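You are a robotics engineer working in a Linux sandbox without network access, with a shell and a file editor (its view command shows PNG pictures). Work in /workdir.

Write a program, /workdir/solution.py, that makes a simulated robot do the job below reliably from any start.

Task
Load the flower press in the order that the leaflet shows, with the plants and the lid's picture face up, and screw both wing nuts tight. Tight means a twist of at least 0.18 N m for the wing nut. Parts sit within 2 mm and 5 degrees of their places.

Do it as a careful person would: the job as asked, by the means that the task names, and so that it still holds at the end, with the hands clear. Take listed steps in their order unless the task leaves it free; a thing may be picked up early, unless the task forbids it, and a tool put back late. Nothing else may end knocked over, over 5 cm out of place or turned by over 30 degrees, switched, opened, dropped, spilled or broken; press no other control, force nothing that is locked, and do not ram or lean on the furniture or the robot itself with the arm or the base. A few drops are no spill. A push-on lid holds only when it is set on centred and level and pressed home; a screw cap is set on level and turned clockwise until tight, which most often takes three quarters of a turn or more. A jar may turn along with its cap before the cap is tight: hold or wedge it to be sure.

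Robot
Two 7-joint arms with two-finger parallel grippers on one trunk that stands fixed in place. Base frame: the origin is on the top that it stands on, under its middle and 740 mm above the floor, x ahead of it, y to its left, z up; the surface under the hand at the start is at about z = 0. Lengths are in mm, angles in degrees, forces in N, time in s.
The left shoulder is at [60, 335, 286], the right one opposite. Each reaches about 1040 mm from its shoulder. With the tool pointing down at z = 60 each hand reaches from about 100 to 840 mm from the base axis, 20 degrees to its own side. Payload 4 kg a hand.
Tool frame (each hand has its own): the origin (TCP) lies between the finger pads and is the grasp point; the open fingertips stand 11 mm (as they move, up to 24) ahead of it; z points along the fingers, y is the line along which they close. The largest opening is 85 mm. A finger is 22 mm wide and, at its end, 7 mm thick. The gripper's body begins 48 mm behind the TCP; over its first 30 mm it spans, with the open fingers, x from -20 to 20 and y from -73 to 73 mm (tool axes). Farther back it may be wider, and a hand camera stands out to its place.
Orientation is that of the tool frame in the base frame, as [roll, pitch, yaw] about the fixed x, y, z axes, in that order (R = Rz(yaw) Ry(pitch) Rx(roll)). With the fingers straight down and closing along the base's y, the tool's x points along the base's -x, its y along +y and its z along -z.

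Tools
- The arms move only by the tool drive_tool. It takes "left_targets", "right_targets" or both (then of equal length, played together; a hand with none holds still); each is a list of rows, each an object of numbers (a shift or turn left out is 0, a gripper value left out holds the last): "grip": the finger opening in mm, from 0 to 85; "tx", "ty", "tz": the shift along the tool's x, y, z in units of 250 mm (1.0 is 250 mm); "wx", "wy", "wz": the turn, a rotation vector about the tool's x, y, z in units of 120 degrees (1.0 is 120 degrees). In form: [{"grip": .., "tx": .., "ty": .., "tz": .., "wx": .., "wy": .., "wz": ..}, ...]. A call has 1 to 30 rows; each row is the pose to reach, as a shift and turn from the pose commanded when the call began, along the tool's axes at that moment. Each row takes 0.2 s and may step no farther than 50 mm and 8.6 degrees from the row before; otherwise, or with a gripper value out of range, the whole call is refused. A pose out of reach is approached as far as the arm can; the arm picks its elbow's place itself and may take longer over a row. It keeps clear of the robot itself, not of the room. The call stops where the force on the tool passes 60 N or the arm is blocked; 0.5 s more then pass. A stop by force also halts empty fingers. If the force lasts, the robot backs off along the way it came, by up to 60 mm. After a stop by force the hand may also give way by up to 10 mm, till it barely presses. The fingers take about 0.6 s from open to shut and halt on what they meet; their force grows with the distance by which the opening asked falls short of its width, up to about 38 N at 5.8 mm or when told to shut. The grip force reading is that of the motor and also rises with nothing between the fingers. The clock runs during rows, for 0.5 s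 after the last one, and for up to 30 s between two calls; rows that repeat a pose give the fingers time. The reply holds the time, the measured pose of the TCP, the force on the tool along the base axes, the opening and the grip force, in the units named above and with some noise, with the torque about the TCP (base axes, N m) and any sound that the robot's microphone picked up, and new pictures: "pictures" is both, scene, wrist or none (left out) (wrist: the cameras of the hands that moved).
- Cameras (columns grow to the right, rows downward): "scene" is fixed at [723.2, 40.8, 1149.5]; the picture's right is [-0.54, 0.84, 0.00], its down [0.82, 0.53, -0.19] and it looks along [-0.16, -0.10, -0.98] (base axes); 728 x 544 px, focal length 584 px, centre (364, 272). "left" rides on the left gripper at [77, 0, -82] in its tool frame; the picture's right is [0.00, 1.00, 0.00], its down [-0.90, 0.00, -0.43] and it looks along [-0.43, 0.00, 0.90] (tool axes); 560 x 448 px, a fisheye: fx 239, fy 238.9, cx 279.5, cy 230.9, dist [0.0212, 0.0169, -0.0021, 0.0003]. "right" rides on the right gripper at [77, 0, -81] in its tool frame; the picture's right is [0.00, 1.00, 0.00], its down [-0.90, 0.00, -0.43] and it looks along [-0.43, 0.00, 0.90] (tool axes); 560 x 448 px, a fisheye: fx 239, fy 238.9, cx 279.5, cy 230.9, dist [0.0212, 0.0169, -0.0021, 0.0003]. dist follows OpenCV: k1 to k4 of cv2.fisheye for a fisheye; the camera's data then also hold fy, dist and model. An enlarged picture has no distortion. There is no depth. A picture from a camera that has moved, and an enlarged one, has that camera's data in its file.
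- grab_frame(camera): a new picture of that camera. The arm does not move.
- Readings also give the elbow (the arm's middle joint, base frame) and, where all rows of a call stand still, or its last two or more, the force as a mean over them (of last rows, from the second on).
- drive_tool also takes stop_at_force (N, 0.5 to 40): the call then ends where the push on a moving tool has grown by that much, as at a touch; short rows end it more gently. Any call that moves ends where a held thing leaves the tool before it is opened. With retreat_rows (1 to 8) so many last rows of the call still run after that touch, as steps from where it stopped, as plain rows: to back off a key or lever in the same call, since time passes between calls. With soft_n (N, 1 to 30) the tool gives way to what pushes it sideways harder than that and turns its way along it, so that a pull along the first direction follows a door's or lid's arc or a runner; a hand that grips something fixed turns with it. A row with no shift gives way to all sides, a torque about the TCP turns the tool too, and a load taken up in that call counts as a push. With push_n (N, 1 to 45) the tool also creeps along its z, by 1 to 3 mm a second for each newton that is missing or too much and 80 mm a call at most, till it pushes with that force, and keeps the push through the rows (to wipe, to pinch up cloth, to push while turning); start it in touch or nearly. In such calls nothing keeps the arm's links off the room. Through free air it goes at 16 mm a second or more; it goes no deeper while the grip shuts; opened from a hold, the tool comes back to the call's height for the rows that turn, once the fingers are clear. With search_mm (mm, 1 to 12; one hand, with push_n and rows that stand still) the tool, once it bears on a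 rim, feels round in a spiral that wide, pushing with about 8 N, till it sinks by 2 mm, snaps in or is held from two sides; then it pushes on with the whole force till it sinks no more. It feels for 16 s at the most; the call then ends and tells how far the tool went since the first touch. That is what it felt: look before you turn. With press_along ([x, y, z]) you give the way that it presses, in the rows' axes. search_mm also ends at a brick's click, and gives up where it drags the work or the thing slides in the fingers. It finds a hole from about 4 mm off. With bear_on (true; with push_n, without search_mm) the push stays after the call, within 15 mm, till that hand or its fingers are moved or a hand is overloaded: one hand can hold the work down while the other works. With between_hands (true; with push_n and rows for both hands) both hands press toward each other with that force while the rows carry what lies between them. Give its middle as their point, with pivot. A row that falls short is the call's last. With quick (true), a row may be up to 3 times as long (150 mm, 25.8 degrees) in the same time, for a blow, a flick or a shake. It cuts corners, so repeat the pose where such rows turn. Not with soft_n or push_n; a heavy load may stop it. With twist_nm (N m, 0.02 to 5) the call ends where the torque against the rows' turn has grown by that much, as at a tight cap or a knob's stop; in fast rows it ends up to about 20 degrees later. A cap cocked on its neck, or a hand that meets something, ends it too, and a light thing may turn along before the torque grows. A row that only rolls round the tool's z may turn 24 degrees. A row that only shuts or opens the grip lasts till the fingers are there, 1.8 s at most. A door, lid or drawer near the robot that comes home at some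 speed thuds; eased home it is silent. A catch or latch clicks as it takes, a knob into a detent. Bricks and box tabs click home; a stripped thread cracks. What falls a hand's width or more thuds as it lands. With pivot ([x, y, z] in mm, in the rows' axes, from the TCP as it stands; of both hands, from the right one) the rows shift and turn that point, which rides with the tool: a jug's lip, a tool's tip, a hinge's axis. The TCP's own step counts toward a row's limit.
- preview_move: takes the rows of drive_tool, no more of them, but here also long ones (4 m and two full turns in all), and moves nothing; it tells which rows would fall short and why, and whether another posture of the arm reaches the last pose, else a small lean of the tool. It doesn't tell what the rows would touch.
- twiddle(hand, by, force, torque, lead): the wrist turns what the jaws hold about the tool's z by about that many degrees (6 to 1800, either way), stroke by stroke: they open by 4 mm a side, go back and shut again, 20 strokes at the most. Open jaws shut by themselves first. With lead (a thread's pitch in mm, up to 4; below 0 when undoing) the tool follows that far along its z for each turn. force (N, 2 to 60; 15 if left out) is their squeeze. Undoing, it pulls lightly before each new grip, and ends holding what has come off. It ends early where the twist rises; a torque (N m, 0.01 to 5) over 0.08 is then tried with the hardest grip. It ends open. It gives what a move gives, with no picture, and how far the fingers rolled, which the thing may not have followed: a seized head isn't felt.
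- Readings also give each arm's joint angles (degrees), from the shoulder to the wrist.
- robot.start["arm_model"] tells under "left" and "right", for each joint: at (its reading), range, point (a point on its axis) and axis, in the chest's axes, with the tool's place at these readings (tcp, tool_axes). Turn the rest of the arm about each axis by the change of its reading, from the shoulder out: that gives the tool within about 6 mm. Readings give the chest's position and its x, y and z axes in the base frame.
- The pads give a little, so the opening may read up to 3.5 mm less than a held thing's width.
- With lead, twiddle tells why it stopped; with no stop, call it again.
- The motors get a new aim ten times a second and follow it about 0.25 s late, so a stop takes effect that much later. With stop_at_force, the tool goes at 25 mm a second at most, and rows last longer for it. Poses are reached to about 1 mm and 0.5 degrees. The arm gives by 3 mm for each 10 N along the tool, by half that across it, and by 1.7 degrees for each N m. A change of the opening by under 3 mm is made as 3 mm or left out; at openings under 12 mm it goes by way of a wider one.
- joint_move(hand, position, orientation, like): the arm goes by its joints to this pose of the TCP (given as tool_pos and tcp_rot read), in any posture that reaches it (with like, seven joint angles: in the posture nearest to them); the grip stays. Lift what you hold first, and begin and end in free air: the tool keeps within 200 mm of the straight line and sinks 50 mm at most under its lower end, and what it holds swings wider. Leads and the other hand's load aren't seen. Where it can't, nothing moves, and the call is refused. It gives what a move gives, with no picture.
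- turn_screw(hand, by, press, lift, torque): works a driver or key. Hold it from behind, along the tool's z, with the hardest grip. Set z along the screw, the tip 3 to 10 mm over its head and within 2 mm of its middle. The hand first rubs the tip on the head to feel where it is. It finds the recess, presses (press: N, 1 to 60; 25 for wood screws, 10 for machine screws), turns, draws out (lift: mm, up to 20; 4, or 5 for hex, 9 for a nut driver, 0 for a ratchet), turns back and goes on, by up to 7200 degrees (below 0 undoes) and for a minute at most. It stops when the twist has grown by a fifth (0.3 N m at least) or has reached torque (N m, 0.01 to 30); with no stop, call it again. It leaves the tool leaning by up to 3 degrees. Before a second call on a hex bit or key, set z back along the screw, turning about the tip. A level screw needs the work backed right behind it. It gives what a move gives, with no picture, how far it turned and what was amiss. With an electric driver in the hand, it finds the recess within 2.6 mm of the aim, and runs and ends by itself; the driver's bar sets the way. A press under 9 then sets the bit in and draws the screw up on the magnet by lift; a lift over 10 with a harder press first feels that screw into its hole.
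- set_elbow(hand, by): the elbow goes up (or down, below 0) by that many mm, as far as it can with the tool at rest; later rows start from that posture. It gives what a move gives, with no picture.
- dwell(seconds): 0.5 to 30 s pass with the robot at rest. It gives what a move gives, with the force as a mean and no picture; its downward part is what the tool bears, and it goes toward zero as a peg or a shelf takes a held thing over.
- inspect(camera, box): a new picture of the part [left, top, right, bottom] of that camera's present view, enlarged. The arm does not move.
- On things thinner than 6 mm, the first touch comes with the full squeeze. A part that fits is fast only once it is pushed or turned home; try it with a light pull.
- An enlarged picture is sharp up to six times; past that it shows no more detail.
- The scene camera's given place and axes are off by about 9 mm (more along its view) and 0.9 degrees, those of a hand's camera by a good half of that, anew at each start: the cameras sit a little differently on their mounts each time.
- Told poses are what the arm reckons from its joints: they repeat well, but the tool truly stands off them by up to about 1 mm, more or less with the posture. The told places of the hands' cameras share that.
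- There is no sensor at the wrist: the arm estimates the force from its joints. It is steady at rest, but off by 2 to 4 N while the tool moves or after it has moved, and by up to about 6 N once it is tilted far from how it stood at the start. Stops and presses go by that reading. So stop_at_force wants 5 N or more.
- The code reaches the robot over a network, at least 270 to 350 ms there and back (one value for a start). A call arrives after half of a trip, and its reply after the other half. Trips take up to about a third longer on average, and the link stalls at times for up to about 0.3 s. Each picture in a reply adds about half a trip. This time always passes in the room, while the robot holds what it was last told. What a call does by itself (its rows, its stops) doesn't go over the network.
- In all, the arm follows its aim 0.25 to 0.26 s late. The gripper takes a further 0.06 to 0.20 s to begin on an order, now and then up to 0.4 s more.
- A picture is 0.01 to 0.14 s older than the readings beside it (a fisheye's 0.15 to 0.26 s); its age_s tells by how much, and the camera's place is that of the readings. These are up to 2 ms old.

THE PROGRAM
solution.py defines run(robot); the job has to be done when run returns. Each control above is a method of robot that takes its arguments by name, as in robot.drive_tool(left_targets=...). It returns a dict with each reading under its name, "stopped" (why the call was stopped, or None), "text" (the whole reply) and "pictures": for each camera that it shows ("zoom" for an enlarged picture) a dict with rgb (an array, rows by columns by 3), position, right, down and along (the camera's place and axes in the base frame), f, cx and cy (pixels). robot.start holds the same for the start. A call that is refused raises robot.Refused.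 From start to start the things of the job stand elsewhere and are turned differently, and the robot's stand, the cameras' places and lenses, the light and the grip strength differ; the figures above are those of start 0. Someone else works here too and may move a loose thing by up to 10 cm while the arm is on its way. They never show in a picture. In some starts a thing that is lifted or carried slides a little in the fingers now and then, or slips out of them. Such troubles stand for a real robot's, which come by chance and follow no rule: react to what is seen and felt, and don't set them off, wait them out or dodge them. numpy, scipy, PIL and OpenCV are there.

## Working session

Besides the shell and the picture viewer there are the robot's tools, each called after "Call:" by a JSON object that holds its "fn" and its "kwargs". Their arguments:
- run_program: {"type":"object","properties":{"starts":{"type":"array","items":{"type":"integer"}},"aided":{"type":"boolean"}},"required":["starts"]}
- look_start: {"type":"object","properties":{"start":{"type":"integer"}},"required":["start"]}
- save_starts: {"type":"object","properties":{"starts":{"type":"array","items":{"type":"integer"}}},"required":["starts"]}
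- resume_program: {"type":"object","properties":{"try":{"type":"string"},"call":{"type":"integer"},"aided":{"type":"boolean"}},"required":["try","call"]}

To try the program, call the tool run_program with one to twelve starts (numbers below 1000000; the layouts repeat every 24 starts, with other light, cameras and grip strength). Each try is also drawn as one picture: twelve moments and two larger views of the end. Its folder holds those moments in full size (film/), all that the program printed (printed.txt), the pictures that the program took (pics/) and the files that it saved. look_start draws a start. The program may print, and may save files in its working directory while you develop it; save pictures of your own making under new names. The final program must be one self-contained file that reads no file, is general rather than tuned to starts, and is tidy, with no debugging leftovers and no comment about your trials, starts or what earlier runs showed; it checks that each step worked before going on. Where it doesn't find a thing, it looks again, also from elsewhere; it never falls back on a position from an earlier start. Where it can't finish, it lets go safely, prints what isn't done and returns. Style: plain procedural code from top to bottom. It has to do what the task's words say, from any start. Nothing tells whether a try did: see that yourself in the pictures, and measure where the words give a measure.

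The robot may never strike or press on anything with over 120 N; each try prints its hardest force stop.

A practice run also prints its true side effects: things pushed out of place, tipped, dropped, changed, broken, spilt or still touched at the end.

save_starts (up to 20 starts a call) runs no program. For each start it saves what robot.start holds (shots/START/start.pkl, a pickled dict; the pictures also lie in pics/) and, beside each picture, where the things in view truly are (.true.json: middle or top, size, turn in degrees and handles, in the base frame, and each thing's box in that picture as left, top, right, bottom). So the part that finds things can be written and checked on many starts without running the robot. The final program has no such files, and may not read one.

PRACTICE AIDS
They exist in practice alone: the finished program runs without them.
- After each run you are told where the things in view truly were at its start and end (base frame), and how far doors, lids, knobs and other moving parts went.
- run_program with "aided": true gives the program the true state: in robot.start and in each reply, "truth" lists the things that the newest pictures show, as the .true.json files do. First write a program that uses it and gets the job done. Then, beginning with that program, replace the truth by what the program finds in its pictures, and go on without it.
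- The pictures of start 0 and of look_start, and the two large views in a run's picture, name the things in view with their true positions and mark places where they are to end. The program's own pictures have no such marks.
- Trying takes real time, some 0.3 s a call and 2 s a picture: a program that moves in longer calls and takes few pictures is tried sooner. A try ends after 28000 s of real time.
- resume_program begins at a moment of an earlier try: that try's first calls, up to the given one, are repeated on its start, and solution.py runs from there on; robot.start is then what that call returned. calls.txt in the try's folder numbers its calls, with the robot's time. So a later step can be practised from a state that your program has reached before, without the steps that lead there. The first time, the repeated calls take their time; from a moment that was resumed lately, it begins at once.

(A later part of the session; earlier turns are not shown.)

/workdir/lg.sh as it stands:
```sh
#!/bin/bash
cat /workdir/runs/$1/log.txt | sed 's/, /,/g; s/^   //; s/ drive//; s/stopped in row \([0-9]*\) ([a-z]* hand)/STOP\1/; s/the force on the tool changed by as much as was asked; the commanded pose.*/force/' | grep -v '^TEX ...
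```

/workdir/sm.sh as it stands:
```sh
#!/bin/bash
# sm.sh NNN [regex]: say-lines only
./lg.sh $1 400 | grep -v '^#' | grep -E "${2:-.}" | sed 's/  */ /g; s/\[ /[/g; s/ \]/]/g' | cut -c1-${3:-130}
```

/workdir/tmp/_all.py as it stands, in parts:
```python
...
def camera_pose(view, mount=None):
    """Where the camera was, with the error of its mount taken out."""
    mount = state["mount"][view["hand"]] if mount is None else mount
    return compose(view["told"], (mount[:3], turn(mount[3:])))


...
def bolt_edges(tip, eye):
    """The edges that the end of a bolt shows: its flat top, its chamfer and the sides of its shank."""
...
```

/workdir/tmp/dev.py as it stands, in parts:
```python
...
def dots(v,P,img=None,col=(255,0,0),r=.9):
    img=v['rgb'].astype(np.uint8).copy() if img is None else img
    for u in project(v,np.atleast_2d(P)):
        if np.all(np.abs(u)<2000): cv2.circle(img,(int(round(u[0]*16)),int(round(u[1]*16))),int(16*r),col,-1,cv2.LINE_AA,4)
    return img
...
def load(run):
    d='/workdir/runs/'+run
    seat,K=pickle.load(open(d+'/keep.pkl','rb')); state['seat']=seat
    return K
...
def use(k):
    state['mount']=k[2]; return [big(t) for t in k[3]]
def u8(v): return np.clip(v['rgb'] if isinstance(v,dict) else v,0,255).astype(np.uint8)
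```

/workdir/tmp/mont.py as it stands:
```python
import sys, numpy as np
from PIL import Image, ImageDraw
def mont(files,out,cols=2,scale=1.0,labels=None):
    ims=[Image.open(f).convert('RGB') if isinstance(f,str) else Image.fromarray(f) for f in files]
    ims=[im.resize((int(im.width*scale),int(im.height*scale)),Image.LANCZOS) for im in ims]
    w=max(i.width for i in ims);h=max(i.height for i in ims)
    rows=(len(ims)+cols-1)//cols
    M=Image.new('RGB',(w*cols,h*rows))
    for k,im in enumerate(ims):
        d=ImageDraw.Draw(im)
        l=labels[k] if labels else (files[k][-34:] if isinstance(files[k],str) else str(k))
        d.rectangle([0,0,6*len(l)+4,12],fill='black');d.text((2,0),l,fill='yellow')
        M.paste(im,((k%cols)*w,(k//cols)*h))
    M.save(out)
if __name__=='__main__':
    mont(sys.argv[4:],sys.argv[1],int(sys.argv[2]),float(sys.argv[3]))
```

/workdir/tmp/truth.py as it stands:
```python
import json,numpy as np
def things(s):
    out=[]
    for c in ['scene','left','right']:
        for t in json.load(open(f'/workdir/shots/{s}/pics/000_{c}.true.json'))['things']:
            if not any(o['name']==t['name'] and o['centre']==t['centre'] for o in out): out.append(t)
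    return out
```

```bash
cd /workdir && for s in 0 2 3 5 6 9 11 13 14 15 16; do echo == $s; ./sm.sh 023_start$s 'part nut|wings|drag|stand |touch|started|on bolt' 110; done
```

```text
== 0
[404 571s] part nut [399.69 373.3 15.14] 89.52 14.93 0.65
[404 571s] wings 2.82 True 0.0 120.8 [0. 0. 17.9]
[417 597s] stand 88.88 [430.89 2.77 67.38] 0.32
[429 618s] part nut [431.41 -11.95 58.27] 0.25 -0.22 0.63
[456 676s] touch [-0.18 0.16 -1.06]
[459 688s] started [0.06 0.6 -1.76]
[464 696s] on bolt [2.02 0.07 -1.82] 47.51 0.36 0.63
[516 845s] on bolt [3.62 1.01 -6.65] 17.44 0.2 0.61
[531 872s] part nut [487.63 -478.86 14.9] 88.87 15.23 0.66
[531 872s] wings 2.7 True 0.0 -82.57 [0. 0. 17.9]
[547 906s] stand 89.46 [504.14 -112.11 67.13] 0.39
[559 927s] part nut [503.49 -95.24 58.67] 0.39 0.25 0.61
[582 977s] touch [-0.01 -0.24 -1.32]
[585 987s] started [0.82 -0.75 -2.62]
[590 996s] on bolt [0.78 1.22 -2.48] 44.81 0.13 0.66
[636 1151s] on bolt [0.19 1.1 -7.91] 45.64 0.13 0.63
[648 1177s] on bolt [1.96 0.39 -6.59] 16.56 0.21 0.6
[665 1210s] on bolt [3.6 0.55 -7.01] 80.18 0.11 0.62
== 2
[398 579s] part nut [546.27 393.73 15.23] 89.65 15.02 0.65
[398 579s] wings 3.26 True 0.0 -124.46 [0. 0. 17.4]
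[420 624s] part nut [514.05 153.62 6.68] 1.71 1.26 0.29
[428 640s] part nut [503.31 153.26 8.64] 4.64 -1.55 0.31
[439 664s] part nut [520.89 195.55 15.59] 89.42 -14.7 0.68
[439 664s] wings 3.34 True 0.0 142.7 [0. 0. 17.4]
[450 688s] stand 89.25 [511.58 64.69 66.36] 0.36
[462 710s] part nut [519.15 56.43 55.29] 115.39 -0.3 0.68
[462 710s] wings 3.51 True 0.3 31.24 [-0. 0. 21.9]
[475 736s] stand 114.75 [511.58 46.95 76.08] 9.62
[487 757s] part nut [512.67 44.82 55.58] 89.37 -15.25 0.71
[487 757s] wings 2.26 True 0.0 90.4 [0. 0. 18.4]
[499 780s] stand 89.41 [511.75 64.42 67.09] 0.38
[511 802s] part nut [511.97 48.74 58.67] 0.17 -0.07 0.64
[532 852s] touch [-0.18 -0.32 -1.94]
[535 862s] started [1.03 0.72 -3.34]
[540 871s] on bolt [2.42 2.05 -2.23] 45.81 0.1 0.61
[585 1018s] on bolt [3.01 1.89 -6.7] 14.38 0.27 0.61
[600 1046s] part nut [477.17 -415.86 15.13] 89.31 13.61 0.63
[600 1046s] wings 3.63 True 0.0 -151.67 [0. 0. 17.4]
[617 1086s] stand 88.75 [476.04 -63.27 67.54] 0.31
[629 1108s] part nut [475.62 -47.29 59.22] 0.38 0.13 0.6
[652 1158s] touch [0.1 -0.41 -1.65]
[655 1169s] started [-0.07 0.17 -2.35]
[660 1179s] on bolt [-0.23 1.23 -1.53] 49.83 0.25 0.66
[710 1336s] on bolt [0.53 0.68 -6.92] 32.46 0.14 0.66
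[722 1363s] on bolt [2.31 1.17 -6.63] 14.67 0.25 0.63
[734 1387s] on bolt [4.53 0.85 -6.94] 85.48 0.12 0.6
== 3
[392 545s] part nut [401.44 457.74 15.1] 90.58 15.12 0.68
[392 545s] wings 2.82 True 0.0 -48.73 [0. 0. 17.9]
[405 573s] stand 89.96 [475.69 97.75 69.] 0.44
[417 594s] part nut [475.69 82.65 58.08] 0.48 -0.06 0.64
[444 649s] touch [-0.05 0.02 -1.63]
[447 660s] started [-0.31 -0.35 -2.73]
[452 668s] on bolt [-0.14 -0.23 -2.69] 40.92 0.34 0.62
[499 813s] on bolt [1.79 -0.1 -7.72] -10.84 0.57 0.63
[514 840s] part nut [468.99 -369.56 15.31] 90.06 -14.3 0.68
[514 840s] wings 3.47 True 0.0 -170.53 [0. 0. 17.4]
[531 878s] stand 89.39 [468.17 -33.32 67.76] 0.38
[543 899s] part nut [468.21 -16.95 58.53] 0.14 -0.14 0.63
[568 950s] touch [0.36 0.17 -1.58]
[571 961s] started [-0.07 0.4 -2.89]
[576 970s] on bolt [0.58 -0.13 -1.72] 52.55 0.35 0.66
[622 1119s] on bolt [-0.47 -0.29 -7.6] 44.91 0.3 0.63
[634 1143s] on bolt [0.57 0.37 -7.88] 168.14 0.53 0.64
[646 1165s] on bolt [3.16 0.63 -8.58] 74.52 0.46 0.62
== 5
[385 530s] part nut [495.88 417.91 15.58] 90.33 14.55 0.68
[385 530s] wings 3.41 True 0.0 -3.13 [0. 0. 17.4]
[398 556s] stand 89.17 [502.61 40.28 66.71] 0.35
[410 577s] part nut [502.57 24.88 58.66] 0.38 -0.32 0.63
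[434 629s] touch [-0.06 0.21 -0.94]
[437 639s] started [-0.19 -0.27 -1.85]
[442 647s] on bolt [-0.43 0.85 -1.68] 40.35 0.58 0.44
[485 778s] on bolt [-0.31 2.12 -7.43] 17.17 0.76 0.49
[518 835s] part nut [360.36 -353.8 6.32] 0.3 -0.25 0.25
[526 851s] part nut [361.93 -377.82 6.4] 1.66 -0.99 0.28
[534 868s] part nut [363.95 -408.63 -0.7] 0.65 0.19 0.24
[552 905s] part nut [568.04 -427.16 15.42] 88.81 20.66 0.3
[560 921s] part nut [568.42 -427.25 14.71] 87.42 22.9 0.29
[568 937s] part nut [666.08 -457.17 3.56] 91.71 -14.51 0.25
[576 954s] part nut [665.53 -455.68 -4.92] 93.3 17.8 0.26
[595 995s] part nut [407.4 -100.07 20.34] 2.02 -1.21 0.25
[603 1010s] part nut [403.94 -86.84 43.11] 109.73 -6.49 0.25
[623 1049s] part nut [427.13 -81.32 15.36] 74.02 -26.92 0.18
[631 1064s] part nut [404.87 -89.72 17.55] 90.04 -16.33 0.21
[639 1080s] part nut [390.02 -72.21 14.83] 1.38 0.41 0.23
[647 1095s] part nut [395.33 -57.59 22.67] 0.47 0.08 0.33
[655 1110s] part nut [415.33 -88.92 53.46] 114.6 18.62 0.27
[678 1157s] part nut [416.26 -91.1 50.13] 116.06 15.28 0.28
[686 1174s] part nut [414.02 -89.45 47.1] 112.53 -1.66 0.24
[704 1211s] part nut [517.97 55.83 24.3] 73.76 6.24 0.26
[712 1226s] part nut [506. 54.66 19.57] 102.01 2.16 0.23
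[720 1243s] part nut [665.46 -58.01 4.42] 90.98 -22.36 0.25
[728 1260s] part nut [657.44 -51.51 10.25] 1.95 1.89 0.23
[736 1277s] part nut [665.64 56.83 -3.27] 92.09 -9.95 0.31
[744 1295s] part nut [665.4 55.48 -4.26] 92.84 -8.28 0.29
[755 1320s] part nut [568.21 -427.14 14.98] 88.88 21.32 0.31
[763 1337s] part nut [568.16 -427.21 14.94] 88.77 22.84 0.3
[783 1376s] part nut [488.39 75.93 11.08] 117.44 -17.79 0.28
[791 1391s] part nut [472.47 65.23 11.5] 0.93 -0.88 0.32
== 6
== 9
[404 590s] part nut [493.15 405.87 14.97] 89.72 15.1 0.64
[404 590s] wings 2.78 True 0.0 -11.55 [0. 0. 17.9]
[418 620s] stand 89.5 [479.51 42.92 68.76] 0.39
[430 641s] part nut [479.18 26.38 58.26] 0.58 -0.05 0.61
[462 706s] part nut [444.58 390.05 17.7] 0.54 0.54 0.6
[493 770s] part nut [467.23 206.84 26.95] 0.65 0.6 0.62
[519 822s] touch [0.77 -0.02 -1.16]
[522 833s] started [-0.64 0.84 -2.26]
[527 841s] on bolt [-0.28 -1.84 -1.88] 40.27 0.06 0.65
[579 1014s] on bolt [1.6 -1.58 -8.64] 26.68 0.34 0.58
[594 1044s] part nut [480.26 -398.18 15.47] 89.06 14.49 0.6
[594 1044s] wings 3.4 True 0.0 -56.95 [0. 0. 17.4]
[609 1076s] stand 89.61 [481. -87.51 66.33] 0.4
[621 1099s] part nut [481.42 -71.71 58.96] 0.53 0.38 0.62
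[643 1145s] touch [0.59 -0.23 -2.84]
[646 1155s] started [-0.67 0.44 -2.8]
[651 1164s] on bolt [0.1 -3.48 -6.91] 107.86 4.93 0.2
[665 1188s] part nut [468.15 -211.75 27.03] 0.39 0.21 0.62
[689 1237s] touch [-0.24 0.56 -1.22]
[692 1247s] started [-0.21 -0.16 -2.72]
[697 1256s] on bolt [1.13 1.31 -1.22] 39.14 0.28 0.67
[742 1402s] on bolt [0.97 1.95 -7.17] 14.18 0.35 0.65
[754 1428s] on bolt [0.81 -2.47 -7.93] 27.7 0.24 0.59
[767 1452s] on bolt [1.05 -2.18 -7.88] 27.09 0.35 0.58
== 11
[403 565s] part nut [478.53 446.09 15.73] 89.99 14.46 0.66
[403 565s] wings 3.88 True 0.0 60.34 [0. 0. 16.9]
[416 590s] stand 89.42 [497.78 94.24 66.26] 0.38
[428 610s] part nut [497.54 78.85 58.28] 0.38 -0.27 0.63
[457 670s] touch [0.19 0.8 0.5]
[460 680s] started [-0.6 0.71 -0.1]
[465 688s] on bolt [1.3 0.6 -0.52] 29.14 0.51 0.63
[515 832s] on bolt [3.35 -0.44 -6.39] 94.08 0.24 0.62
[531 860s] part nut [508.05 -357.04 15.26] 90.5 14.5 0.63
[531 860s] wings 2.99 True 0.0 6.21 [0. 0. 17.9]
[543 885s] stand 90.58 [436.84 -25.92 67.13] 0.51
[555 906s] part nut [436.33 -10.7 58.91] 0.15 0.1 0.62
[578 954s] touch [-0.05 -0.04 -1.44]
[581 964s] started [0.05 -0.02 -2.34]
[586 973s] on bolt [-1.41 0.39 -1.93] 50.62 0.03 0.66
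[634 1127s] on bolt [-3. 0.6 -7.22] 33.12 0.11 0.65
[646 1152s] on bolt [0.33 -0.67 -4.26] 93.51 0.69 0.46
[661 1186s] on bolt [2.75 -0.95 -6.6] 154.25 0.66 0.66
== 13
[380 524s] part nut [552.49 422.35 15.71] 89.36 14.91 0.68
[380 524s] wings 3.75 True 0.0 147.56 [0. 0. 16.9]
[391 548s] stand 88.51 [464.34 65.72 65.86] 0.28
[403 569s] part nut [462.65 50.34 58.42] 0.46 -0.45 0.63
[426 620s] touch [-0.1 -0.13 -1.17]
[429 631s] started [0.12 0.72 -2.07]
[434 639s] on bolt [1.16 -1.47 -1.36] 40.89 0.16 0.61
[486 804s] on bolt [2.67 -0.58 -8.04] 31.61 0.18 0.6
[501 831s] part nut [534.94 -401.13 15.06] 89.44 14.05 0.65
[501 831s] wings 3.03 True 0.0 -34.19 [0. 0. 17.9]
[517 862s] stand 90.21 [530.71 -49.52 66.7] 0.47
[529 882s] part nut [531.97 -33.37 58.88] 0.81 0.3 0.61
[551 930s] touch [0.32 0.54 -3.36]
[554 940s] started [1.13 -0.89 -3.14]
[559 949s] on bolt [-1.26 -1.12 -7.09] 109.63 2.8 0.2
[584 991s] part nut [527.48 -75.08 48.23] 112.05 -20.14 0.28
[592 1008s] part nut [528.04 -74.03 51.01] 108.16 -19.63 0.26
[600 1024s] part nut [498.34 -68.08 46.41] 8.89 8.86 0.24
[608 1041s] part nut [497.68 -66.82 47.9] 1.33 0.82 0.25
[616 1059s] part nut [538.93 -149.42 8.74] 7.22 -2.73 0.29
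[627 1082s] part nut [458.91 -339.76 18.15] 0.23 -0.22 0.61
[652 1130s] touch [0.02 -0.1 -1.74]
[655 1141s] started [-0.13 -0.59 -2.44]
[660 1150s] on bolt [-0.39 2.15 -2.46] 50.15 0.09 0.67
[704 1300s] on bolt [-1.31 1.81 -7.65] -6.69 0.36 0.59
[716 1325s] on bolt [1.56 -0.94 -8.23] 30.82 0.43 0.61
[729 1348s] on bolt [2.7 -0.23 -7.45] 29.47 0.3 0.6
== 14
[472 668s] part nut [499.83 449.41 15.02] 89.84 14.89 0.65
[472 668s] wings 2.85 True 0.0 77.05 [0. 0. 17.9]
[484 692s] stand 89.41 [410.36 143.79 66.26] 0.38
[496 714s] part nut [409.95 137.72 63.07] 1.08 -0.9 0.37
[504 731s] part nut [409.95 139.85 58.2] 0.22 0.03 0.64
[529 784s] touch [-0.62 0.44 -1.52]
[532 794s] started [-0.31 0.72 -2.52]
[537 802s] on bolt [0.33 0.65 -1.98] 41.54 0.37 0.61
[580 937s] on bolt [0.99 0.96 -6.69] 12.62 0.41 0.62
[595 964s] part nut [606.72 -385.49 6.24] 114.1 -0.46 0.67
[595 964s] drag -2.34
[608 992s] part nut [611. -387.34 6.1] 90.25 -14.51 0.65
[608 992s] drag 0.04
[621 1019s] part nut [611.14 -387.8 6.59] 89.85 -14.71 0.65
[621 1019s] drag 0.51
[634 1046s] part nut [614.08 -392.84 5.8] 89.31 -14.62 0.64
[634 1046s] wings 2.9 True 0.0 -124.86 [-4. 0. 17.9]
[652 1085s] stand 90.15 [494.97 34.78 71.19] 0.46
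[664 1107s] part nut [495.08 49.96 58.88] 0.46 -0.4 0.63
[689 1161s] touch [0.06 -0.23 -1.49]
[692 1171s] started [1.11 1.6 -2.48]
[697 1181s] on bolt [2.18 0.32 -1.85] 51.13 0.06 0.69
[742 1325s] on bolt [2.09 0.72 -7.46] 30.52 0.01 0.66
[754 1350s] on bolt [0.51 1.63 -7.23] 12.47 0.16 0.62
[766 1375s] on bolt [2.27 2.35 -7.4] 75.19 0.13 0.64
== 15
[380 523s] part nut [535.61 416.9 17.58] 0.14 -0.01 0.64
[407 580s] touch [-0.19 -0.26 -1.79]
[410 589s] started [1.48 0.05 -2.69]
[415 597s] on bolt [0.8 -0.88 -1.69] 37.08 0.27 0.62
[457 727s] on bolt [2.66 -0.61 -6.42] -176.54 0.27 0.61
[474 756s] part nut [477.38 -384.75 14.9] 88.61 14.51 0.63
[474 756s] wings 2.89 True 0.0 -94.44 [0. 0. 17.9]
[490 791s] stand 89.73 [502.03 -62.77 67.87] 0.42
[502 812s] part nut [501.75 -46.78 58.44] 0.37 0.37 0.64
[527 863s] touch [-0.04 -0.2 -1.96]
[530 873s] started [0.92 -0.08 -2.66]
[535 882s] on bolt [1.3 -0.54 -3.18] 50.64 0.08 0.67
[580 1037s] on bolt [1.7 -0.85 -7.91] 36.39 0.2 0.65
[592 1061s] on bolt [2.12 -0.48 -6.52] 3.02 0.42 0.6
[604 1087s] on bolt [2.95 -0.78 -7.19] 72.32 0.11 0.62
== 16
[398 542s] part nut [481.59 424.54 14.98] 114.27 0.19 0.66
[398 542s] wings 4.0 True 0.19 64.0 [-0. 0. 20.9]
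[410 565s] stand 115.82 [434.22 33.78 76.46] 8.12
[422 584s] part nut [434.02 27.98 55.3] 114.49 -0.81 0.66
[422 584s] wings 3.51 True 0.81 88.62 [0. -0. 21.9]
[441 614s] part nut [423.35 149.2 24.18] 5.44 -1.44 0.24
[452 637s] part nut [430.5 107.44 6.2] 90.37 14.17 0.64
[452 637s] drag -12.41
[465 665s] part nut [433.64 108.17 6.23] 113.17 -1.79 0.66
[465 665s] drag -10.28
[478 693s] part nut [431.8 110.55 6.34] 90.6 -15.07 0.69
[478 693s] drag -12.41
[491 721s] part nut [431.85 110.85 6.24] 90.55 -14.96 0.69
[491 721s] drag -12.41
[504 749s] part nut [431.71 112.88 6.3] 90.64 -14.96 0.7
[504 749s] drag -12.41
[517 777s] part nut [430.51 110.05 5.98] 90.27 14.48 0.67
[517 777s] drag -12.41
[530 805s] part nut [431.51 113.45 6.17] 90.33 -15.18 0.71
[530 805s] drag -12.41
[543 832s] part nut [430.88 113.51 6.44] 90.53 -15.06 0.7
[543 832s] drag -12.41
[556 860s] part nut [430.23 113.64 6.42] 90.5 -15.26 0.71
[556 860s] drag -6.8
[569 888s] part nut [426.99 103.7 5.98] 114.25 -0.43 0.66
[569 888s] wings 2.53 True 0.43 60.95 [12. 0. 20.9]
[581 909s] part nut [427.14 103.71 5.88] 114.27 -0.3 0.65
```

```bash
cd /workdir && ./lg.sh 023_start12 200 | awk '/^#69[3-9] |^#70[0-9] |^#71[0-9] |^\[(69|70|71)[0-9] /' | cut -c1-170
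```

```text
[693 1187s] check nut [-0.34 -0.05  0.  ] 0.47
#694 r [472.6,-95.7,92.7] [179.9,-0.1,-15.6] F[1.5,0.1,1.6] M[0.11,0.41,0.22] w21.9/0.1 J[36,37,9,98,-8,46,-38]  
#695 r [472.1,-95.6,76.3] [179.9,-0.1,-15.6] F[1.3,-0.6,0.4] M[0.29,0.3,0.24] w21.9/0.0 J[35,38,9,99,-8,43,-38] {'stop_at_force': 6} 
[695 1191s] reached True [-0.19  0.02  0.28]
#696 r [472.0,-95.7,76.3] [179.9,-0.1,-15.6] F[1.2,-0.7,0.4] M[0.29,0.29,0.24] w12.7/24.1 J[35,38,9,99,-8,43,-38]  
#697 r [472.4,-96.2,91.0] [179.9,-0.1,-15.6] F[0.7,0.9,-1.2] M[0.19,0.24,0.04] w12.7/23.8 J[36,37,9,99,-8,45,-38]  
#698 r [447.7,-361.6,205.2] [-179.8,0.2,78.6] F[0.4,1.0,0.6] M[-0.01,0.2,0.12] w12.7/23.6 J[-12,18,-10,105,4,57,79]  
#699 r [439.7,-450.4,229.9] [180.0,0.1,109.9] F[0.6,1.2,-1.4] M[0.02,0.15,-0.01] w12.7/23.7 J[-28,18,-14,101,5,62,123]  
#700 l [486.1,25.8,126.5] [-179.9,-0.4,-97.6] F[0.9,3.1,-2.6] M[-0.35,0.08,0.09] w72.4/0.0 J[19,42,-28,85,21,58,45]  
[701 1202s]   press? [482.63 -32.31  50.26] 0.77 0.35
#702 l [491.2,50.0,84.1] [-180.0,-33.3,-97.8] F[0.4,1.1,0.7] M[-0.06,-0.11,0.04] w72.4/0.0 J[-15,54,-48,100,8,32,75]  
#703 l [491.4,49.9,59.5] [-180.0,-33.3,-97.8] F[-0.9,1.9,0.2] M[-0.2,-0.28,0.1] w72.4/0.1 J[-15,56,-47,101,9,29,76] {'stop_at_force': 8} 
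#704 l [491.3,50.0,59.0] [179.8,-33.3,-97.6] F[-0.6,2.1,0.1] M[-0.2,-0.22,0.11] w54.0/23.0 J[-14,56,-47,101,9,29,75]  
#705 r [472.8,-114.5,110.1] [179.9,-1.4,140.0] F[0.9,-2.4,0.2] M[0.48,0.11,0.11] w12.7/23.4 J[12,37,-22,98,16,49,99]  
[706 1214s]   firm 0.54
[706 1214s] inhand nut [-0.71  1.01 26.77] [-0.69  0.98  0.31] [-0.11  3.87 -0.04] 0.6
[707 1214s] bolt [ 3.63 -3.08  0.  ] 0.29
#708 l [491.3,50.1,60.0] [-179.8,-32.9,-97.8] F[0.4,2.1,-1.0] M[-0.33,-0.1,-0.01] w72.4/0.1 J[-14,56,-47,101,9,29,75]  
#709 l [491.3,49.9,130.5] [-180.0,-33.2,-98.1] F[1.4,1.7,-0.9] M[-0.15,0.05,-0.13] w72.4/0.0 J[-17,49,-51,99,6,38,74]  
#710 l [444.7,451.3,230.7] [-179.9,-0.2,-110.9] F[1.5,0.1,-1.5] M[0.03,0.19,0.07] w72.4/0.1 J[-54,26,-51,99,21,66,107]  
#711 r [473.1,-102.9,104.4] [179.9,0.1,46.6] F[0.5,-1.5,-0.3] M[0.38,0.11,0.05] w12.7/23.8 J[32,35,5,98,-4,47,21]  
#712 r [472.1,-96.1,91.7] [-179.9,0.0,-15.4] F[0.4,-0.7,2.2] M[0.18,0.26,0.22] w12.7/23.8 J[43,38,20,99,-17,47,-30]  
#713 r [472.6,-95.7,76.7] [-179.9,0.0,-15.3] F[0.0,-0.3,1.8] M[0.25,0.16,0.16] w12.7/23.8 J[42,39,20,100,-18,44,-29] {'stop_at_force': 6} 
#714 r [472.7,-95.7,76.6] [-179.9,0.0,-15.3] F[0.0,-0.3,1.9] M[0.24,0.16,0.16] w21.9/0.0 J[42,39,20,100,-18,44,-29]  
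#715 r [472.5,-96.0,137.0] [-179.9,0.0,-15.3] F[1.4,-0.1,-1.0] M[0.08,0.3,0.08] w21.9/0.1 J[45,34,23,96,-16,53,-31]  
#716 r [493.9,-96.0,151.6] [179.9,0.0,82.4] F[-0.8,1.3,0.0] M[-0.18,-0.13,0.09] w85.3/0.0 J[27,34,-2,90,2,56,53]  
#717 r [512.6,-96.1,165.4] [179.9,0.1,165.1] F[0.7,-1.7,-1.4] M[0.34,0.14,-0.02] w85.3/0.1 J[12,37,-25,85,17,61,124]  
[719 1240s]   try nut [ 611.5 -195.    12. ] 0.32
```

```bash
cd /workdir && ./lg.sh 023_start12 200 | awk '/^#7(4[3-9]|5[0-9]|6[0-3]) |^\[7(4[3-9]|5[0-9]|6[0-3]) /' | cut -c1-190; cat > tmp/t7.py <<'E'
from dev import *
K=load(sys.argv[1]); ims=[];lab=[]
lo,hi=int(sys.argv[2]),int(sys.argv[3])
for i,k in enumerate(K):
    if not lo<=k[1]<=hi: continue
    if len(sys.argv)>6 and k[0] not in sys.argv[6].split(','): continue
    a=use(k)
    if k[0]=='bolt':
        ims.append(dots(a[0],bolt_edges(a[2],camera_pose(a[0])[0])[0])); lab.append(f'{k[0]} #{k[1]}'); continue
    for t in a:
        for v in (t if isinstance(t,list) else [t]):
            if isinstance(v,dict) and 'rgb' in v: ims.append(u8(v)); lab.append(f'{k[0]} #{k[1]}')
mont(ims,'tmp/m.png',int(sys.argv[4]),float(sys.argv[5]),lab)
E
python3 tmp/t7.py 023_start12 700 763 4 0.6 bolt,inhand,holdview,on
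```

```text
#743 l [488.6,37.0,126.4] [180.0,0.0,-98.1] F[-0.8,0.3,0.4] M[0.05,-0.14,0.0] w72.4/0.0 J[13,44,-38,86,30,60,40]  
[744 1289s]   press? [482.41 -29.87  50.52] 0.67 0.47
#745 l [490.6,52.2,84.4] [-179.8,-33.3,-97.6] F[0.2,0.1,3.0] M[0.25,-0.2,-0.06] w72.4/0.1 J[-19,57,-55,101,20,32,65]  
#746 l [490.5,52.0,59.0] [-179.8,-33.3,-97.6] F[0.0,0.3,1.2] M[0.13,-0.2,0.05] w72.4/0.1 J[-18,59,-53,102,21,30,65] {'stop_at_force': 8} 
#747 l [490.7,52.1,59.2] [-179.9,-33.1,-97.5] F[0.3,0.1,1.0] M[0.18,-0.13,0.06] w54.0/24.0 J[-18,59,-53,101,21,30,65]  
#748 r [472.6,-110.5,110.9] [-179.9,-0.2,140.1] F[0.0,0.4,0.5] M[0.1,0.03,0.1] w12.7/24.2 J[23,35,-6,98,5,48,108]  
[749 1300s]   firm 0.53
[749 1300s] inhand nut [ 0.12  0.54 27.53] [0.18 0.48 0.53] [ 0.04  2.71 -0.  ] 0.6
[750 1300s] bolt [ 1.81 -7.6   0.  ] 0.36
#751 r [473.6,-118.6,95.6] [-179.7,2.9,139.9] F[1.0,-0.1,0.6] M[0.16,0.16,0.1] w12.7/23.6 J[26,35,-4,101,8,44,105]  
#752 r [474.2,-118.2,90.1] [-179.7,2.8,139.9] F[0.3,-1.0,2.2] M[0.22,0.15,0.13] w12.7/24.0 J[26,36,-4,101,8,43,105]  
#753 r [473.2,-118.8,90.3] [-179.7,2.8,139.9] F[0.9,-0.3,2.1] M[0.15,0.27,0.1] w12.7/24.0 J[26,36,-4,101,8,43,105]  
#754 r [473.7,-118.5,90.6] [-179.7,2.8,139.9] F[0.8,0.1,1.0] M[0.03,0.25,0.09] w12.7/24.2 J[26,36,-4,101,8,43,105]  
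#755 r [474.0,-118.3,87.1] [-179.7,2.8,139.9] F[0.5,-0.2,1.6] M[0.07,0.22,0.12] w12.7/23.9 J[26,36,-4,101,8,42,105] {'stop_at_force': 5} STOP7: force
[755 1309s] touch [ 0.27  0.16 -0.4 ]
#756 r [477.3,-118.9,86.0] [-179.5,2.8,42.3] F[3.5,-1.3,4.2] M[0.05,0.3,0.13] w12.7/23.8 J[39,39,19,97,-15,49,28] {'push_n': 5,'twist_nm': 0.42} 
#757 r [477.2,-120.1,84.3] [-179.6,3.0,-54.9] F[3.4,1.0,6.8] M[0.11,0.23,0.16] w12.7/23.8 J[50,42,40,101,-37,52,-48] {'push_n': 5,'twist_nm': 0.42} 
#758 r [476.3,-121.3,81.9] [-179.8,2.8,-129.9] F[3.7,-0.5,2.9] M[-0.03,0.14,0.13] w12.7/24.4 J[61,47,57,105,-50,55,-112] {'push_n': 5,'twist_nm': 0.42} 
[758 1318s] started [ 1.83 -1.14 -5.6 ]
#759 r [474.2,-120.1,80.6] [-179.8,2.8,-129.9] F[1.4,-0.1,0.9] M[0.12,0.26,0.11] w44.8/0.0 J[61,47,57,105,-50,54,-112]  
#760 r [473.3,-111.7,107.7] [-179.9,0.2,-62.0] F[1.4,-1.3,0.1] M[0.24,0.29,0.09] w44.8/0.1 J[55,40,43,100,-33,54,-60]  
#762 r [472.8,-111.5,107.5] [180.0,0.0,118.2] F[1.6,-2.1,-0.5] M[0.35,0.32,-0.11] w44.8/0.1 J[24,35,-6,99,5,47,86]  
[763 1327s] on bolt [-0.09  6.95 -7.13] 86.69 5.25 0.18
```

View /workdir/tmp/m.png

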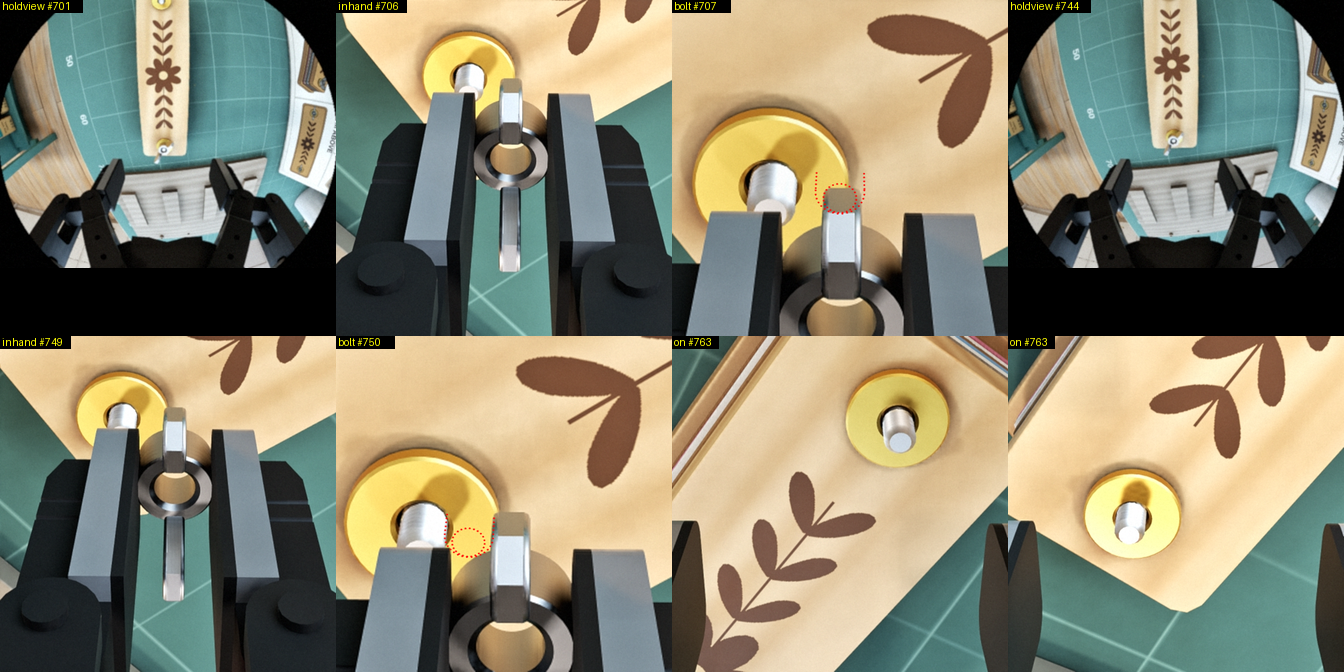

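```bash
cd /workdir && ./sm.sh 023_start12 'DONE|END|part|drag|touch|started|on bolt|stopped|press\?' 100 | awk -F'[][ ]' '$2>860' | grep -v '11[345]\.[0-9]* .* 0\.[67]' | head -50; for s in 0 2 3 5 6 9 11 12 13 14 15 16; do ./sm.sh 023_start$s '\] bolt' | awk '{print $NF}' | sort -n | awk -v s=$s '{a[NR]=$1} END{printf "%s n=%d: ", s, NR; for(i=1;i<=7;i++) printf "%s ", a[i]; print "med", a[int(NR/2)]}'; done
```

```text
[986 1714s] part nut [467.44 -87.52 55.59] 89.82 -14.68 0.65
[1011 1759s] part nut [470.3 -101.84 58.85] 0.14 -0.1 0.62
[1021 1783s] press? [480.29 -32.96 50.36] 0.64 0.49
[1050 1834s] part nut [471. -101.58 58.72] 0.21 0.09 0.63
[1061 1860s] press? [480.22 -31.39 50.49] 0.65 0.48
[1061 1860s] press? [486.11 18.03 50.47] 0.42 0.86
[1070 1876s] touch [0.44 0.26 0.38]
[1073 1887s] started [1.63 -0.16 -5.02]
[1078 1896s] on bolt [6.95 -5.33 -9.39] 55.27 8.54 0.23
[1100 1932s] part nut [488.71 37.15 61.61] 0.22 0.22 0.63
[1629 2880s] END the right nut and the steps after it
0 n=50: 0.57 0.61 0.62 0.62 0.63 0.67 0.67 med 0.75
2 n=51: 0.42 0.6 0.6 0.62 0.63 0.67 0.68 med 0.75
3 n=48: 0.61 0.63 0.63 0.66 0.66 0.67 0.67 med 0.75
5 n=46: 0.58 0.58 0.58 0.6 0.63 0.68 0.7 med 0.77
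6 n=31: 0.0 0.55 0.56 0.69 0.7 0.7 0.71 med 0.78
9 n=49: 0.51 0.52 0.53 0.54 0.55 0.62 0.64 med 0.75
11 n=48: 0.61 0.62 0.62 0.63 0.64 0.65 0.65 med 0.75
12 n=117: 0.1 0.1 0.1 0.1 0.1 0.1 0.11 med 0.64
13 n=49: 0.4 0.51 0.6 0.6 0.61 0.61 0.62 med 0.74
14 n=58: 0.61 0.65 0.65 0.65 0.67 0.68 0.69 med 0.78
15 n=47: 0.64 0.65 0.66 0.66 0.66 0.67 0.67 med 0.78
16 n=48: 0.59 0.6 0.61 0.63 0.64 0.64 0.68 med 0.75
```

```bash
cd /workdir && ./sm.sh 023_start6 'plate|close|grasp|between|held|entered|FAILED|seated|END' 110 | awk -F'[][ ]' '$2>215' | head -70
```

```text
[217 333s] held fern [8.24 0.57 13.46] [0.08 0.03 0.06] 1.0
[222 342s] held fern [8.32 0.27 13.41] [-0.53 0.02 0.13] 0.96
[222 342s] entered True
[226 348s] seated fern fern
[238 368s] plate blotter [391.94 -339.85 20.37] 96.01 17.52
[239 368s] plate fern [447.11 -55.94 29.44] 69.97 1.52
[244 383s] close blotter [390.66 -338.78 20.97] 95.92 16.99 1.0
[244 383s] grasp [385.13 -331.27 36.43] -82.26 20.6 40.0
[249 391s] between False [0.27 0.28 -0.66] 1.0
[254 396s] close blotter [390.7 -338.94 20.84] 95.91 16.71 1.0
[254 396s] grasp [385.24 -331.44 36.34] -82.31 20.42 40.0
[258 403s] between False [0.03 0.23 -0.72] 1.0
[263 409s] close blotter [390.4 -338.86 20.8] 95.9 18.53 1.0
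[263 409s] grasp [384.27 -331.38 36.66] -81.1 25.45 40.0
[268 417s] between False [-0.23 0.07 -0.84] 1.0
[273 423s] close blotter [390.15 -338.58 20.86] 96.03 15.41 1.0
[273 423s] grasp [388.18 -358.88 35.72] -83.15 16.48 40.0
[277 429s] between False [-0.11 -0.11 -0.61] 1.0
[283 440s] close blotter [391.06 -339.74 20.37] 96.19 15.37 1.0
[283 440s] grasp [387.88 -350.22 35.93] -82.22 19.58 40.0
[288 452s] between False [-1.37 0.88 -0.47] 1.0
[293 458s] close blotter [390.08 -339.01 20.59] 96.11 17.07 1.0
[293 458s] grasp [388.55 -369.31 36.16] -82.06 20.67 40.0
[298 465s] between False [-0.48 0.57 -0.91] 1.0
[303 471s] close blotter [389.87 -339.24 20.88] 96.14 16.64 1.0
[303 471s] grasp [387.23 -359.6 36.98] -81.19 24.23 40.0
[308 478s] between False [-0.32 0.95 -1.07] 1.0
[313 484s] close blotter [389.85 -339.06 20.53] 96.19 16.06 1.0
[313 484s] grasp [382.57 -315.68 36.9] -80.37 28.55 40.0
[318 492s] between False [-0.24 -1.06 -0.31] 1.0
[322 502s] END not loaded: blotter,card,lid,the washers and the nuts
```

```bash
cd /workdir && ./sm.sh 023_start6 'plate|close|grasp|between|FAILED|seated|END' 110 | head -34; python3 -c "
import sys; sys.path.insert(0,'tmp')
from truth import things
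for t in things(6): print(t)
" | cut -c1-200; python3 tmp/t7.py 023_start6 230 250 3 0.8 survey,hover,between
```

```text
[49 85s] plate card [505.19 -319.54 24.21] 96.4 1.68
[50 85s] plate card [423.82 -328.77 23.67] 96.33 0.38
[51 85s] plate daisy [586.58 -310.51 23.12] 96.29 1.55
[52 85s] plate blotter [342.57 -337.63 21.92] 96.32 0.19
[55 95s] close card [505.08 -320. 21.73] 96.35 0.17 1.0
[55 95s] grasp [505.95 -327.99 35.06] 96.35 0.17 29.5
[59 102s] between True [0.06 0.42 0.41] 1.0
[76 126s] seated card card
[81 131s] close daisy [586.56 -311.06 20.85] 96.29 0.47 1.0
[81 131s] grasp [587.55 -319.01 35.19] 96.29 0.47 40.0
[85 138s] between True [0.23 0.17 0.37] 1.0
[106 167s] seated daisy daisy
[111 173s] close blotter [342.34 -337.65 20.66] 96.29 0.26 1.0
[111 173s] grasp [343.27 -345.64 34.99] 96.29 0.26 30.69
[115 180s] between True [-0.21 0.03 0.51] 1.0
[125 196s] FAILED to thread blotter
[131 204s] plate daisy [446.58 -57.62 20.3] 69.87 0.64
[132 204s] plate blotter [497.12 205.45 19.25] 90.9 3.32
[133 204s] plate fern [414.65 205.59 19.04] 90.03 3.05
[137 221s] close blotter [495.97 213.34 20.3] 90.04 0.16 1.0
[137 221s] grasp [495.99 221.31 34.67] 89.96 0.16 30.87
[142 229s] between True [0.26 -0.2 1.52] 1.0
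[163 258s] seated blotter blotter
[170 266s] plate card [579.2 213.58 23.04] 90.17 2.15
[171 266s] plate lid [332.69 213.44 28.9] 90.15 0.19
[174 276s] close card [578.14 213.16 21.8] 90.0 0.83 1.0
[174 276s] grasp [577.96 221.11 35.18] 90.0 0.83 40.0
[180 285s] between True [-0.09 -0.44 0.2] 1.0
[198 309s] seated card card
[203 315s] close fern [414.33 212.99 20.81] 90.04 0.5 1.0
[203 315s] grasp [414.4 220.89 35.22] 89.96 0.5 30.89
[208 323s] between True [-0.13 -0.13 0.59] 1.0
[226 348s] seated fern fern
[238 368s] plate blotter [391.94 -339.85 20.37] 96.01 17.52
{'name': 'flower press base', 'centre': [445.0, -56.0, 30.0], 'size': [204.0, 62.0, 60.0], 'yaw': 70.0, 'tilt': 0, 'foot_top_z': [0.0, 60.0], 'box': [388, 207, 466, 307]}
{'name': 'corrugated card', 'centre': [424.0, -328.0, 20.0], 'size': [196.0, 54.0, 4.0], 'yaw': 96.0, 'tilt': 0, 'foot_top_z': [18.0, 22.0], 'box': [286, 137, 376, 198]}
{'name': 'daisy sheet', 'centre': [587.0, -310.0, 20.0], 'size': [196.0, 54.0, 3.0], 'yaw': 96.0, 'tilt': 0, 'foot_top_z': [18.0, 21.0], 'box': [235, 191, 328, 262]}
{'name': 'blotter', 'centre': [342.0, -336.0, 20.0], 'size': [196.0, 54.0, 3.0], 'yaw': 96.0, 'tilt': 0, 'foot_top_z': [18.0, 21.0], 'box': [320, 102, 399, 168]}
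{'name': 'corrugated card', 'centre': [578.0, 213.0, 20.0], 'size': [196.0, 54.0, 4.0], 'yaw': 90.0, 'tilt': 0, 'foot_top_z': [18.0, 22.0], 'box': [445, 353, 545, 443]}
{'name': 'fern sheet', 'centre': [414.0, 213.0, 20.0], 'size': [196.0, 54.0, 3.0], 'yaw': 90.0, 'tilt': 0, 'foot_top_z': [18.0, 21.0], 'box': [499, 289, 598, 374]}
{'name': 'blotter', 'centre': [496.0, 213.0, 20.0], 'size': [196.0, 54.0, 3.0], 'yaw': 90.0, 'tilt': 0, 'foot_top_z': [18.0, 21.0], 'box': [472, 321, 572, 408]}
{'name': 'corrugated card', 'centre': [505.0, -319.0, 20.0], 'size': [196.0, 54.0, 4.0], 'yaw': 96.0, 'tilt': 0, 'foot_top_z': [18.0, 22.0], 'box': [260, 160, 352, 230]}
{'name': 'press lid', 'centre': [332.0, 213.0, 24.0], 'size': [196.0, 54.0, 12.0], 'yaw': 90.0, 'tilt': 0, 'foot_top_z': [18.0, 30.0], 'box': [525, 268, 625, 342]}
{'name': 'brass washer', 'centre': [563.0, -446.0, 20.0], 'size': [20.0, 20.0, 3.0], 'yaw': 96.0, 'tilt': 0, 'foot_top_z': [18.0, 21.0], 'box': [235, 172, 245, 181]}
{'name': 'brass washer', 'centre': [540.0, 346.0, 20.0], 'size': [20.0, 20.0, 3.0], 'yaw': 90.0, 'tilt': 0, 'foot_top_z': [18.0, 21.0], 'box': [560, 424, 571, 435]}
{'name': 'wing nut', 'centre': [497.0, -473.0, 15.0], 'size': [34.0, 13.0, 19.0], 'yaw': -76.0, 'tilt': 90, 'foot_top_z': [5.0, 26.0], 'box': [247, 141, 261, 153]}
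{'name': 'wing nut', 'centre': [424.0, 359.0, 16.0], 'size': [34.0, 13.0, 19.0], 'yaw': -97.0, 'tilt': 90, 'foot_top_z': [9.0, 22.0], 'box': [602, 377, 618, 393]}
{'name': 'daisy sheet board', 'centre': [467.0, -350.0, 11.0], 'size': [260.0, 315.0, 22.0], 'yaw': 96.0, 'tilt': 0, 'foot_top_z': [0.0, 22.0], 'box': [211, 100, 402, 269]}
{'name': 'fern sheet board', 'centre': [455.0, 240.0, 11.0], 'size': [260.0, 315.0, 22.0], 'yaw': 90.0, 'tilt': 0, 'foot_top_z': [0.0, 22.0], 'box': [439, 263, 649, 469]}
{'name': 'flower press leaflet', 'centre': [180.0, -32.0, 133.0], 'size': [420.0, 193.0, 265.0], 'yaw': 89.0, 'tilt': 0, 'foot_top_z': [0.0, 265.0], 'box': [409, 15, 661, 270]}
```

View /workdir/tmp/m.png

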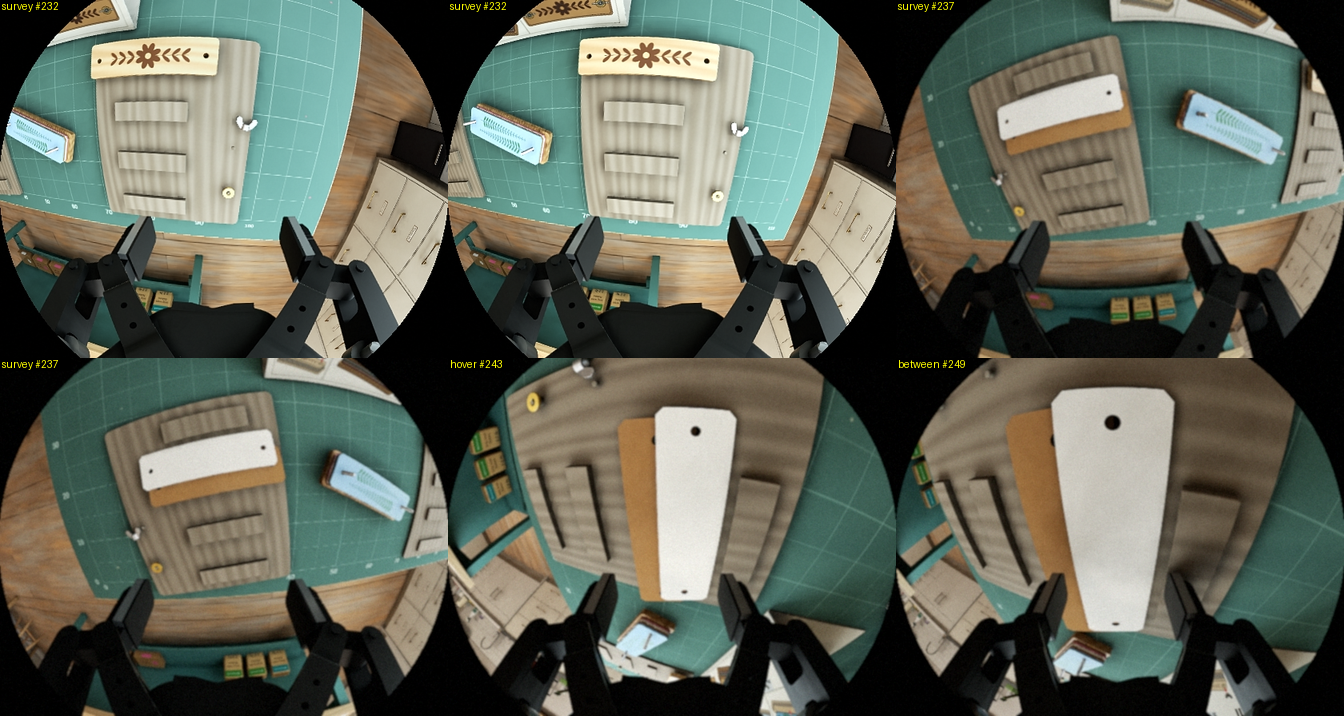

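```bash
cd /workdir && for s in 0 2 3 5 6 9 11 12 13 14 15 16; do echo "== $s: $(grep -c 'FAILED' runs/023_start$s/log.txt) failed"; grep -E 'TEXT|left the|slid|slip' runs/023_start$s/log.txt | grep -viE 'force on the tool changed|twist|torque against' | cut -c1-200 | sort | uniq -c | sort -rn | head -5; done
```

```text
== 0: 0 failed
      3    TEXT stopped in row 3 (left hand): the torque grew by the amount asked; the commanded pose is now the measured one
      1    TEXT stopped in row 6 (left hand): the torque grew by the amount asked; the commanded pose is now the measured one
      1    TEXT stopped in row 12 (left hand): the torque grew by the amount asked; the commanded pose is now the measured one
      1    TEXT stopped in row 11 (right hand): the torque grew by the amount asked; the commanded pose is now the measured one
== 2: 0 failed
      1    TEXT stopped in row 8 (right hand): the torque grew by the amount asked; the commanded pose is now the measured one
      1    TEXT stopped in row 8 (left hand): the torque grew by the amount asked; the commanded pose is now the measured one
      1    TEXT stopped in row 5 (right hand): the torque grew by the amount asked; the commanded pose is now the measured one
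      1    TEXT stopped in row 3 (left hand): the held thing left the tool; the commanded pose is now the measured one
      1    TEXT stopped in row 25 (left hand): the torque grew by the amount asked; the commanded pose is now the measured one
== 3: 0 failed
      1    TEXT stopped in row 6 (left hand): the torque grew by the amount asked; the commanded pose is now the measured one
      1    TEXT stopped in row 25 (right hand): the torque grew by the amount asked; the commanded pose is now the measured one
      1    TEXT stopped in row 15 (left hand): the torque grew by the amount asked; the commanded pose is now the measured one
      1    TEXT stopped in row 12 (right hand): the torque grew by the amount asked; the commanded pose is now the measured one
      1    TEXT stopped in row 12 (left hand): the torque grew by the amount asked; the commanded pose is now the measured one
== 5: 0 failed
      1    TEXT stopped in row 7 (left hand): the torque grew by the amount asked; the commanded pose is now the measured one
      1    TEXT right hand out of reach, approached as far as the arm can: row 2 (row 2: joint 4 at its end (1 is at the shoulder); short by 25.0 mm and 0.0 degrees)
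      1    TEXT right hand out of reach, approached as far as the arm can: row 2 (row 2: joint 4 at its end (1 is at the shoulder); short by 23.0 mm and 0.0 degrees)
== 6: 1 failed
      1    TEXT stopped in row 6 (right hand): the held thing left the tool; the commanded pose is now the measured one
      1    #118 drive r [420.6, -338.8, 90.7] [-180.0, -0.1, 94.6] F[0.7, 0.3, -0.9] M[-0.1, 0.13, 0.05] w48.4/0.0 J[-21, 29, -26, 119, 21, 36, 75]  stopped in row 6 (right hand): the held thing left the tool
== 9: 0 failed
      1    TEXT stopped in row 8 (left hand): the torque grew by the amount asked; the commanded pose is now the measured one
      1    TEXT stopped in row 2 (left hand): the torque grew by the amount asked; the commanded pose is now the measured one
      1    TEXT stopped in row 15 (right hand): the torque grew by the amount asked; the commanded pose is now the measured one
      1    TEXT heard: thud | stopped in row 8 (right hand): the held thing left the tool; the commanded pose is now the measured one
      1    TEXT heard: thud | stopped in row 7 (left hand): the held thing left the tool; the commanded pose is now the measured one
== 11: 0 failed
      2    TEXT stopped in row 8 (left hand): the torque grew by the amount asked; the commanded pose is now the measured one
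      1    TEXT stopped in row 4 (right hand): the torque grew by the amount asked; the commanded pose is now the measured one
      1    TEXT stopped in row 14 (left hand): the torque grew by the amount asked; the commanded pose is now the measured one
      1    TEXT stopped in row 11 (right hand): the torque grew by the amount asked; the commanded pose is now the measured one
== 12: 0 failed
      1    TEXT stopped in row 8 (left hand): the torque grew by the amount asked; the commanded pose is now the measured one
      1    TEXT heard: thud
== 13: 0 failed
      1    TEXT stopped in row 6 (left hand): the torque grew by the amount asked; the commanded pose is now the measured one
      1    TEXT stopped in row 2 (left hand): the torque grew by the amount asked; the commanded pose is now the measured one
      1    TEXT stopped in row 18 (right hand): the torque grew by the amount asked; the commanded pose is now the measured one
      1    TEXT heard: thud | stopped in row 13 (right hand): the held thing left the tool; the commanded pose is now the measured one
      1    #540 drive r [450.2, -388.2, 215.8] [179.7, 0.0, 95.8] F[-0.8, -0.5, -0.4] M[0.08, 0.06, -0.04] w0.0/35.2 J[-22, 18, -18, 104, 6, 59, 98]  stopped in row 13 (right hand): the held thing left the to
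== 14: 0 failed
      1    TEXT stopped in row 7 (left hand): the torque grew by the amount asked; the commanded pose is now the measured one
      1    TEXT stopped in row 18 (left hand): the torque grew by the amount asked; the commanded pose is now the measured one
      1    TEXT stopped in row 13 (right hand): the torque grew by the amount asked; the commanded pose is now the measured one
== 15: 0 failed
      1    TEXT stopped in row 9 (left hand): the torque grew by the amount asked; the commanded pose is now the measured one
      1    TEXT stopped in row 17 (left hand): the torque grew by the amount asked; the commanded pose is now the measured one
      1    TEXT stopped in row 13 (right hand): the torque grew by the amount asked; the commanded pose is now the measured one
== 16: 0 failed
      1    TEXT heard: thud | stopped in row 6 (left hand): the held thing left the tool; the commanded pose is now the measured one
      1    #432 drive l [432.0, 145.1, 112.0] [179.8, -0.1, -89.8] F[1.6, 0.3, 1.4] M[0.08, 0.08, 0.03] w0.0/16.2 J[34, 29, 11, 109, -8, 43, 72]  stopped in row 6 (left hand): the held thing left the tool; th
```

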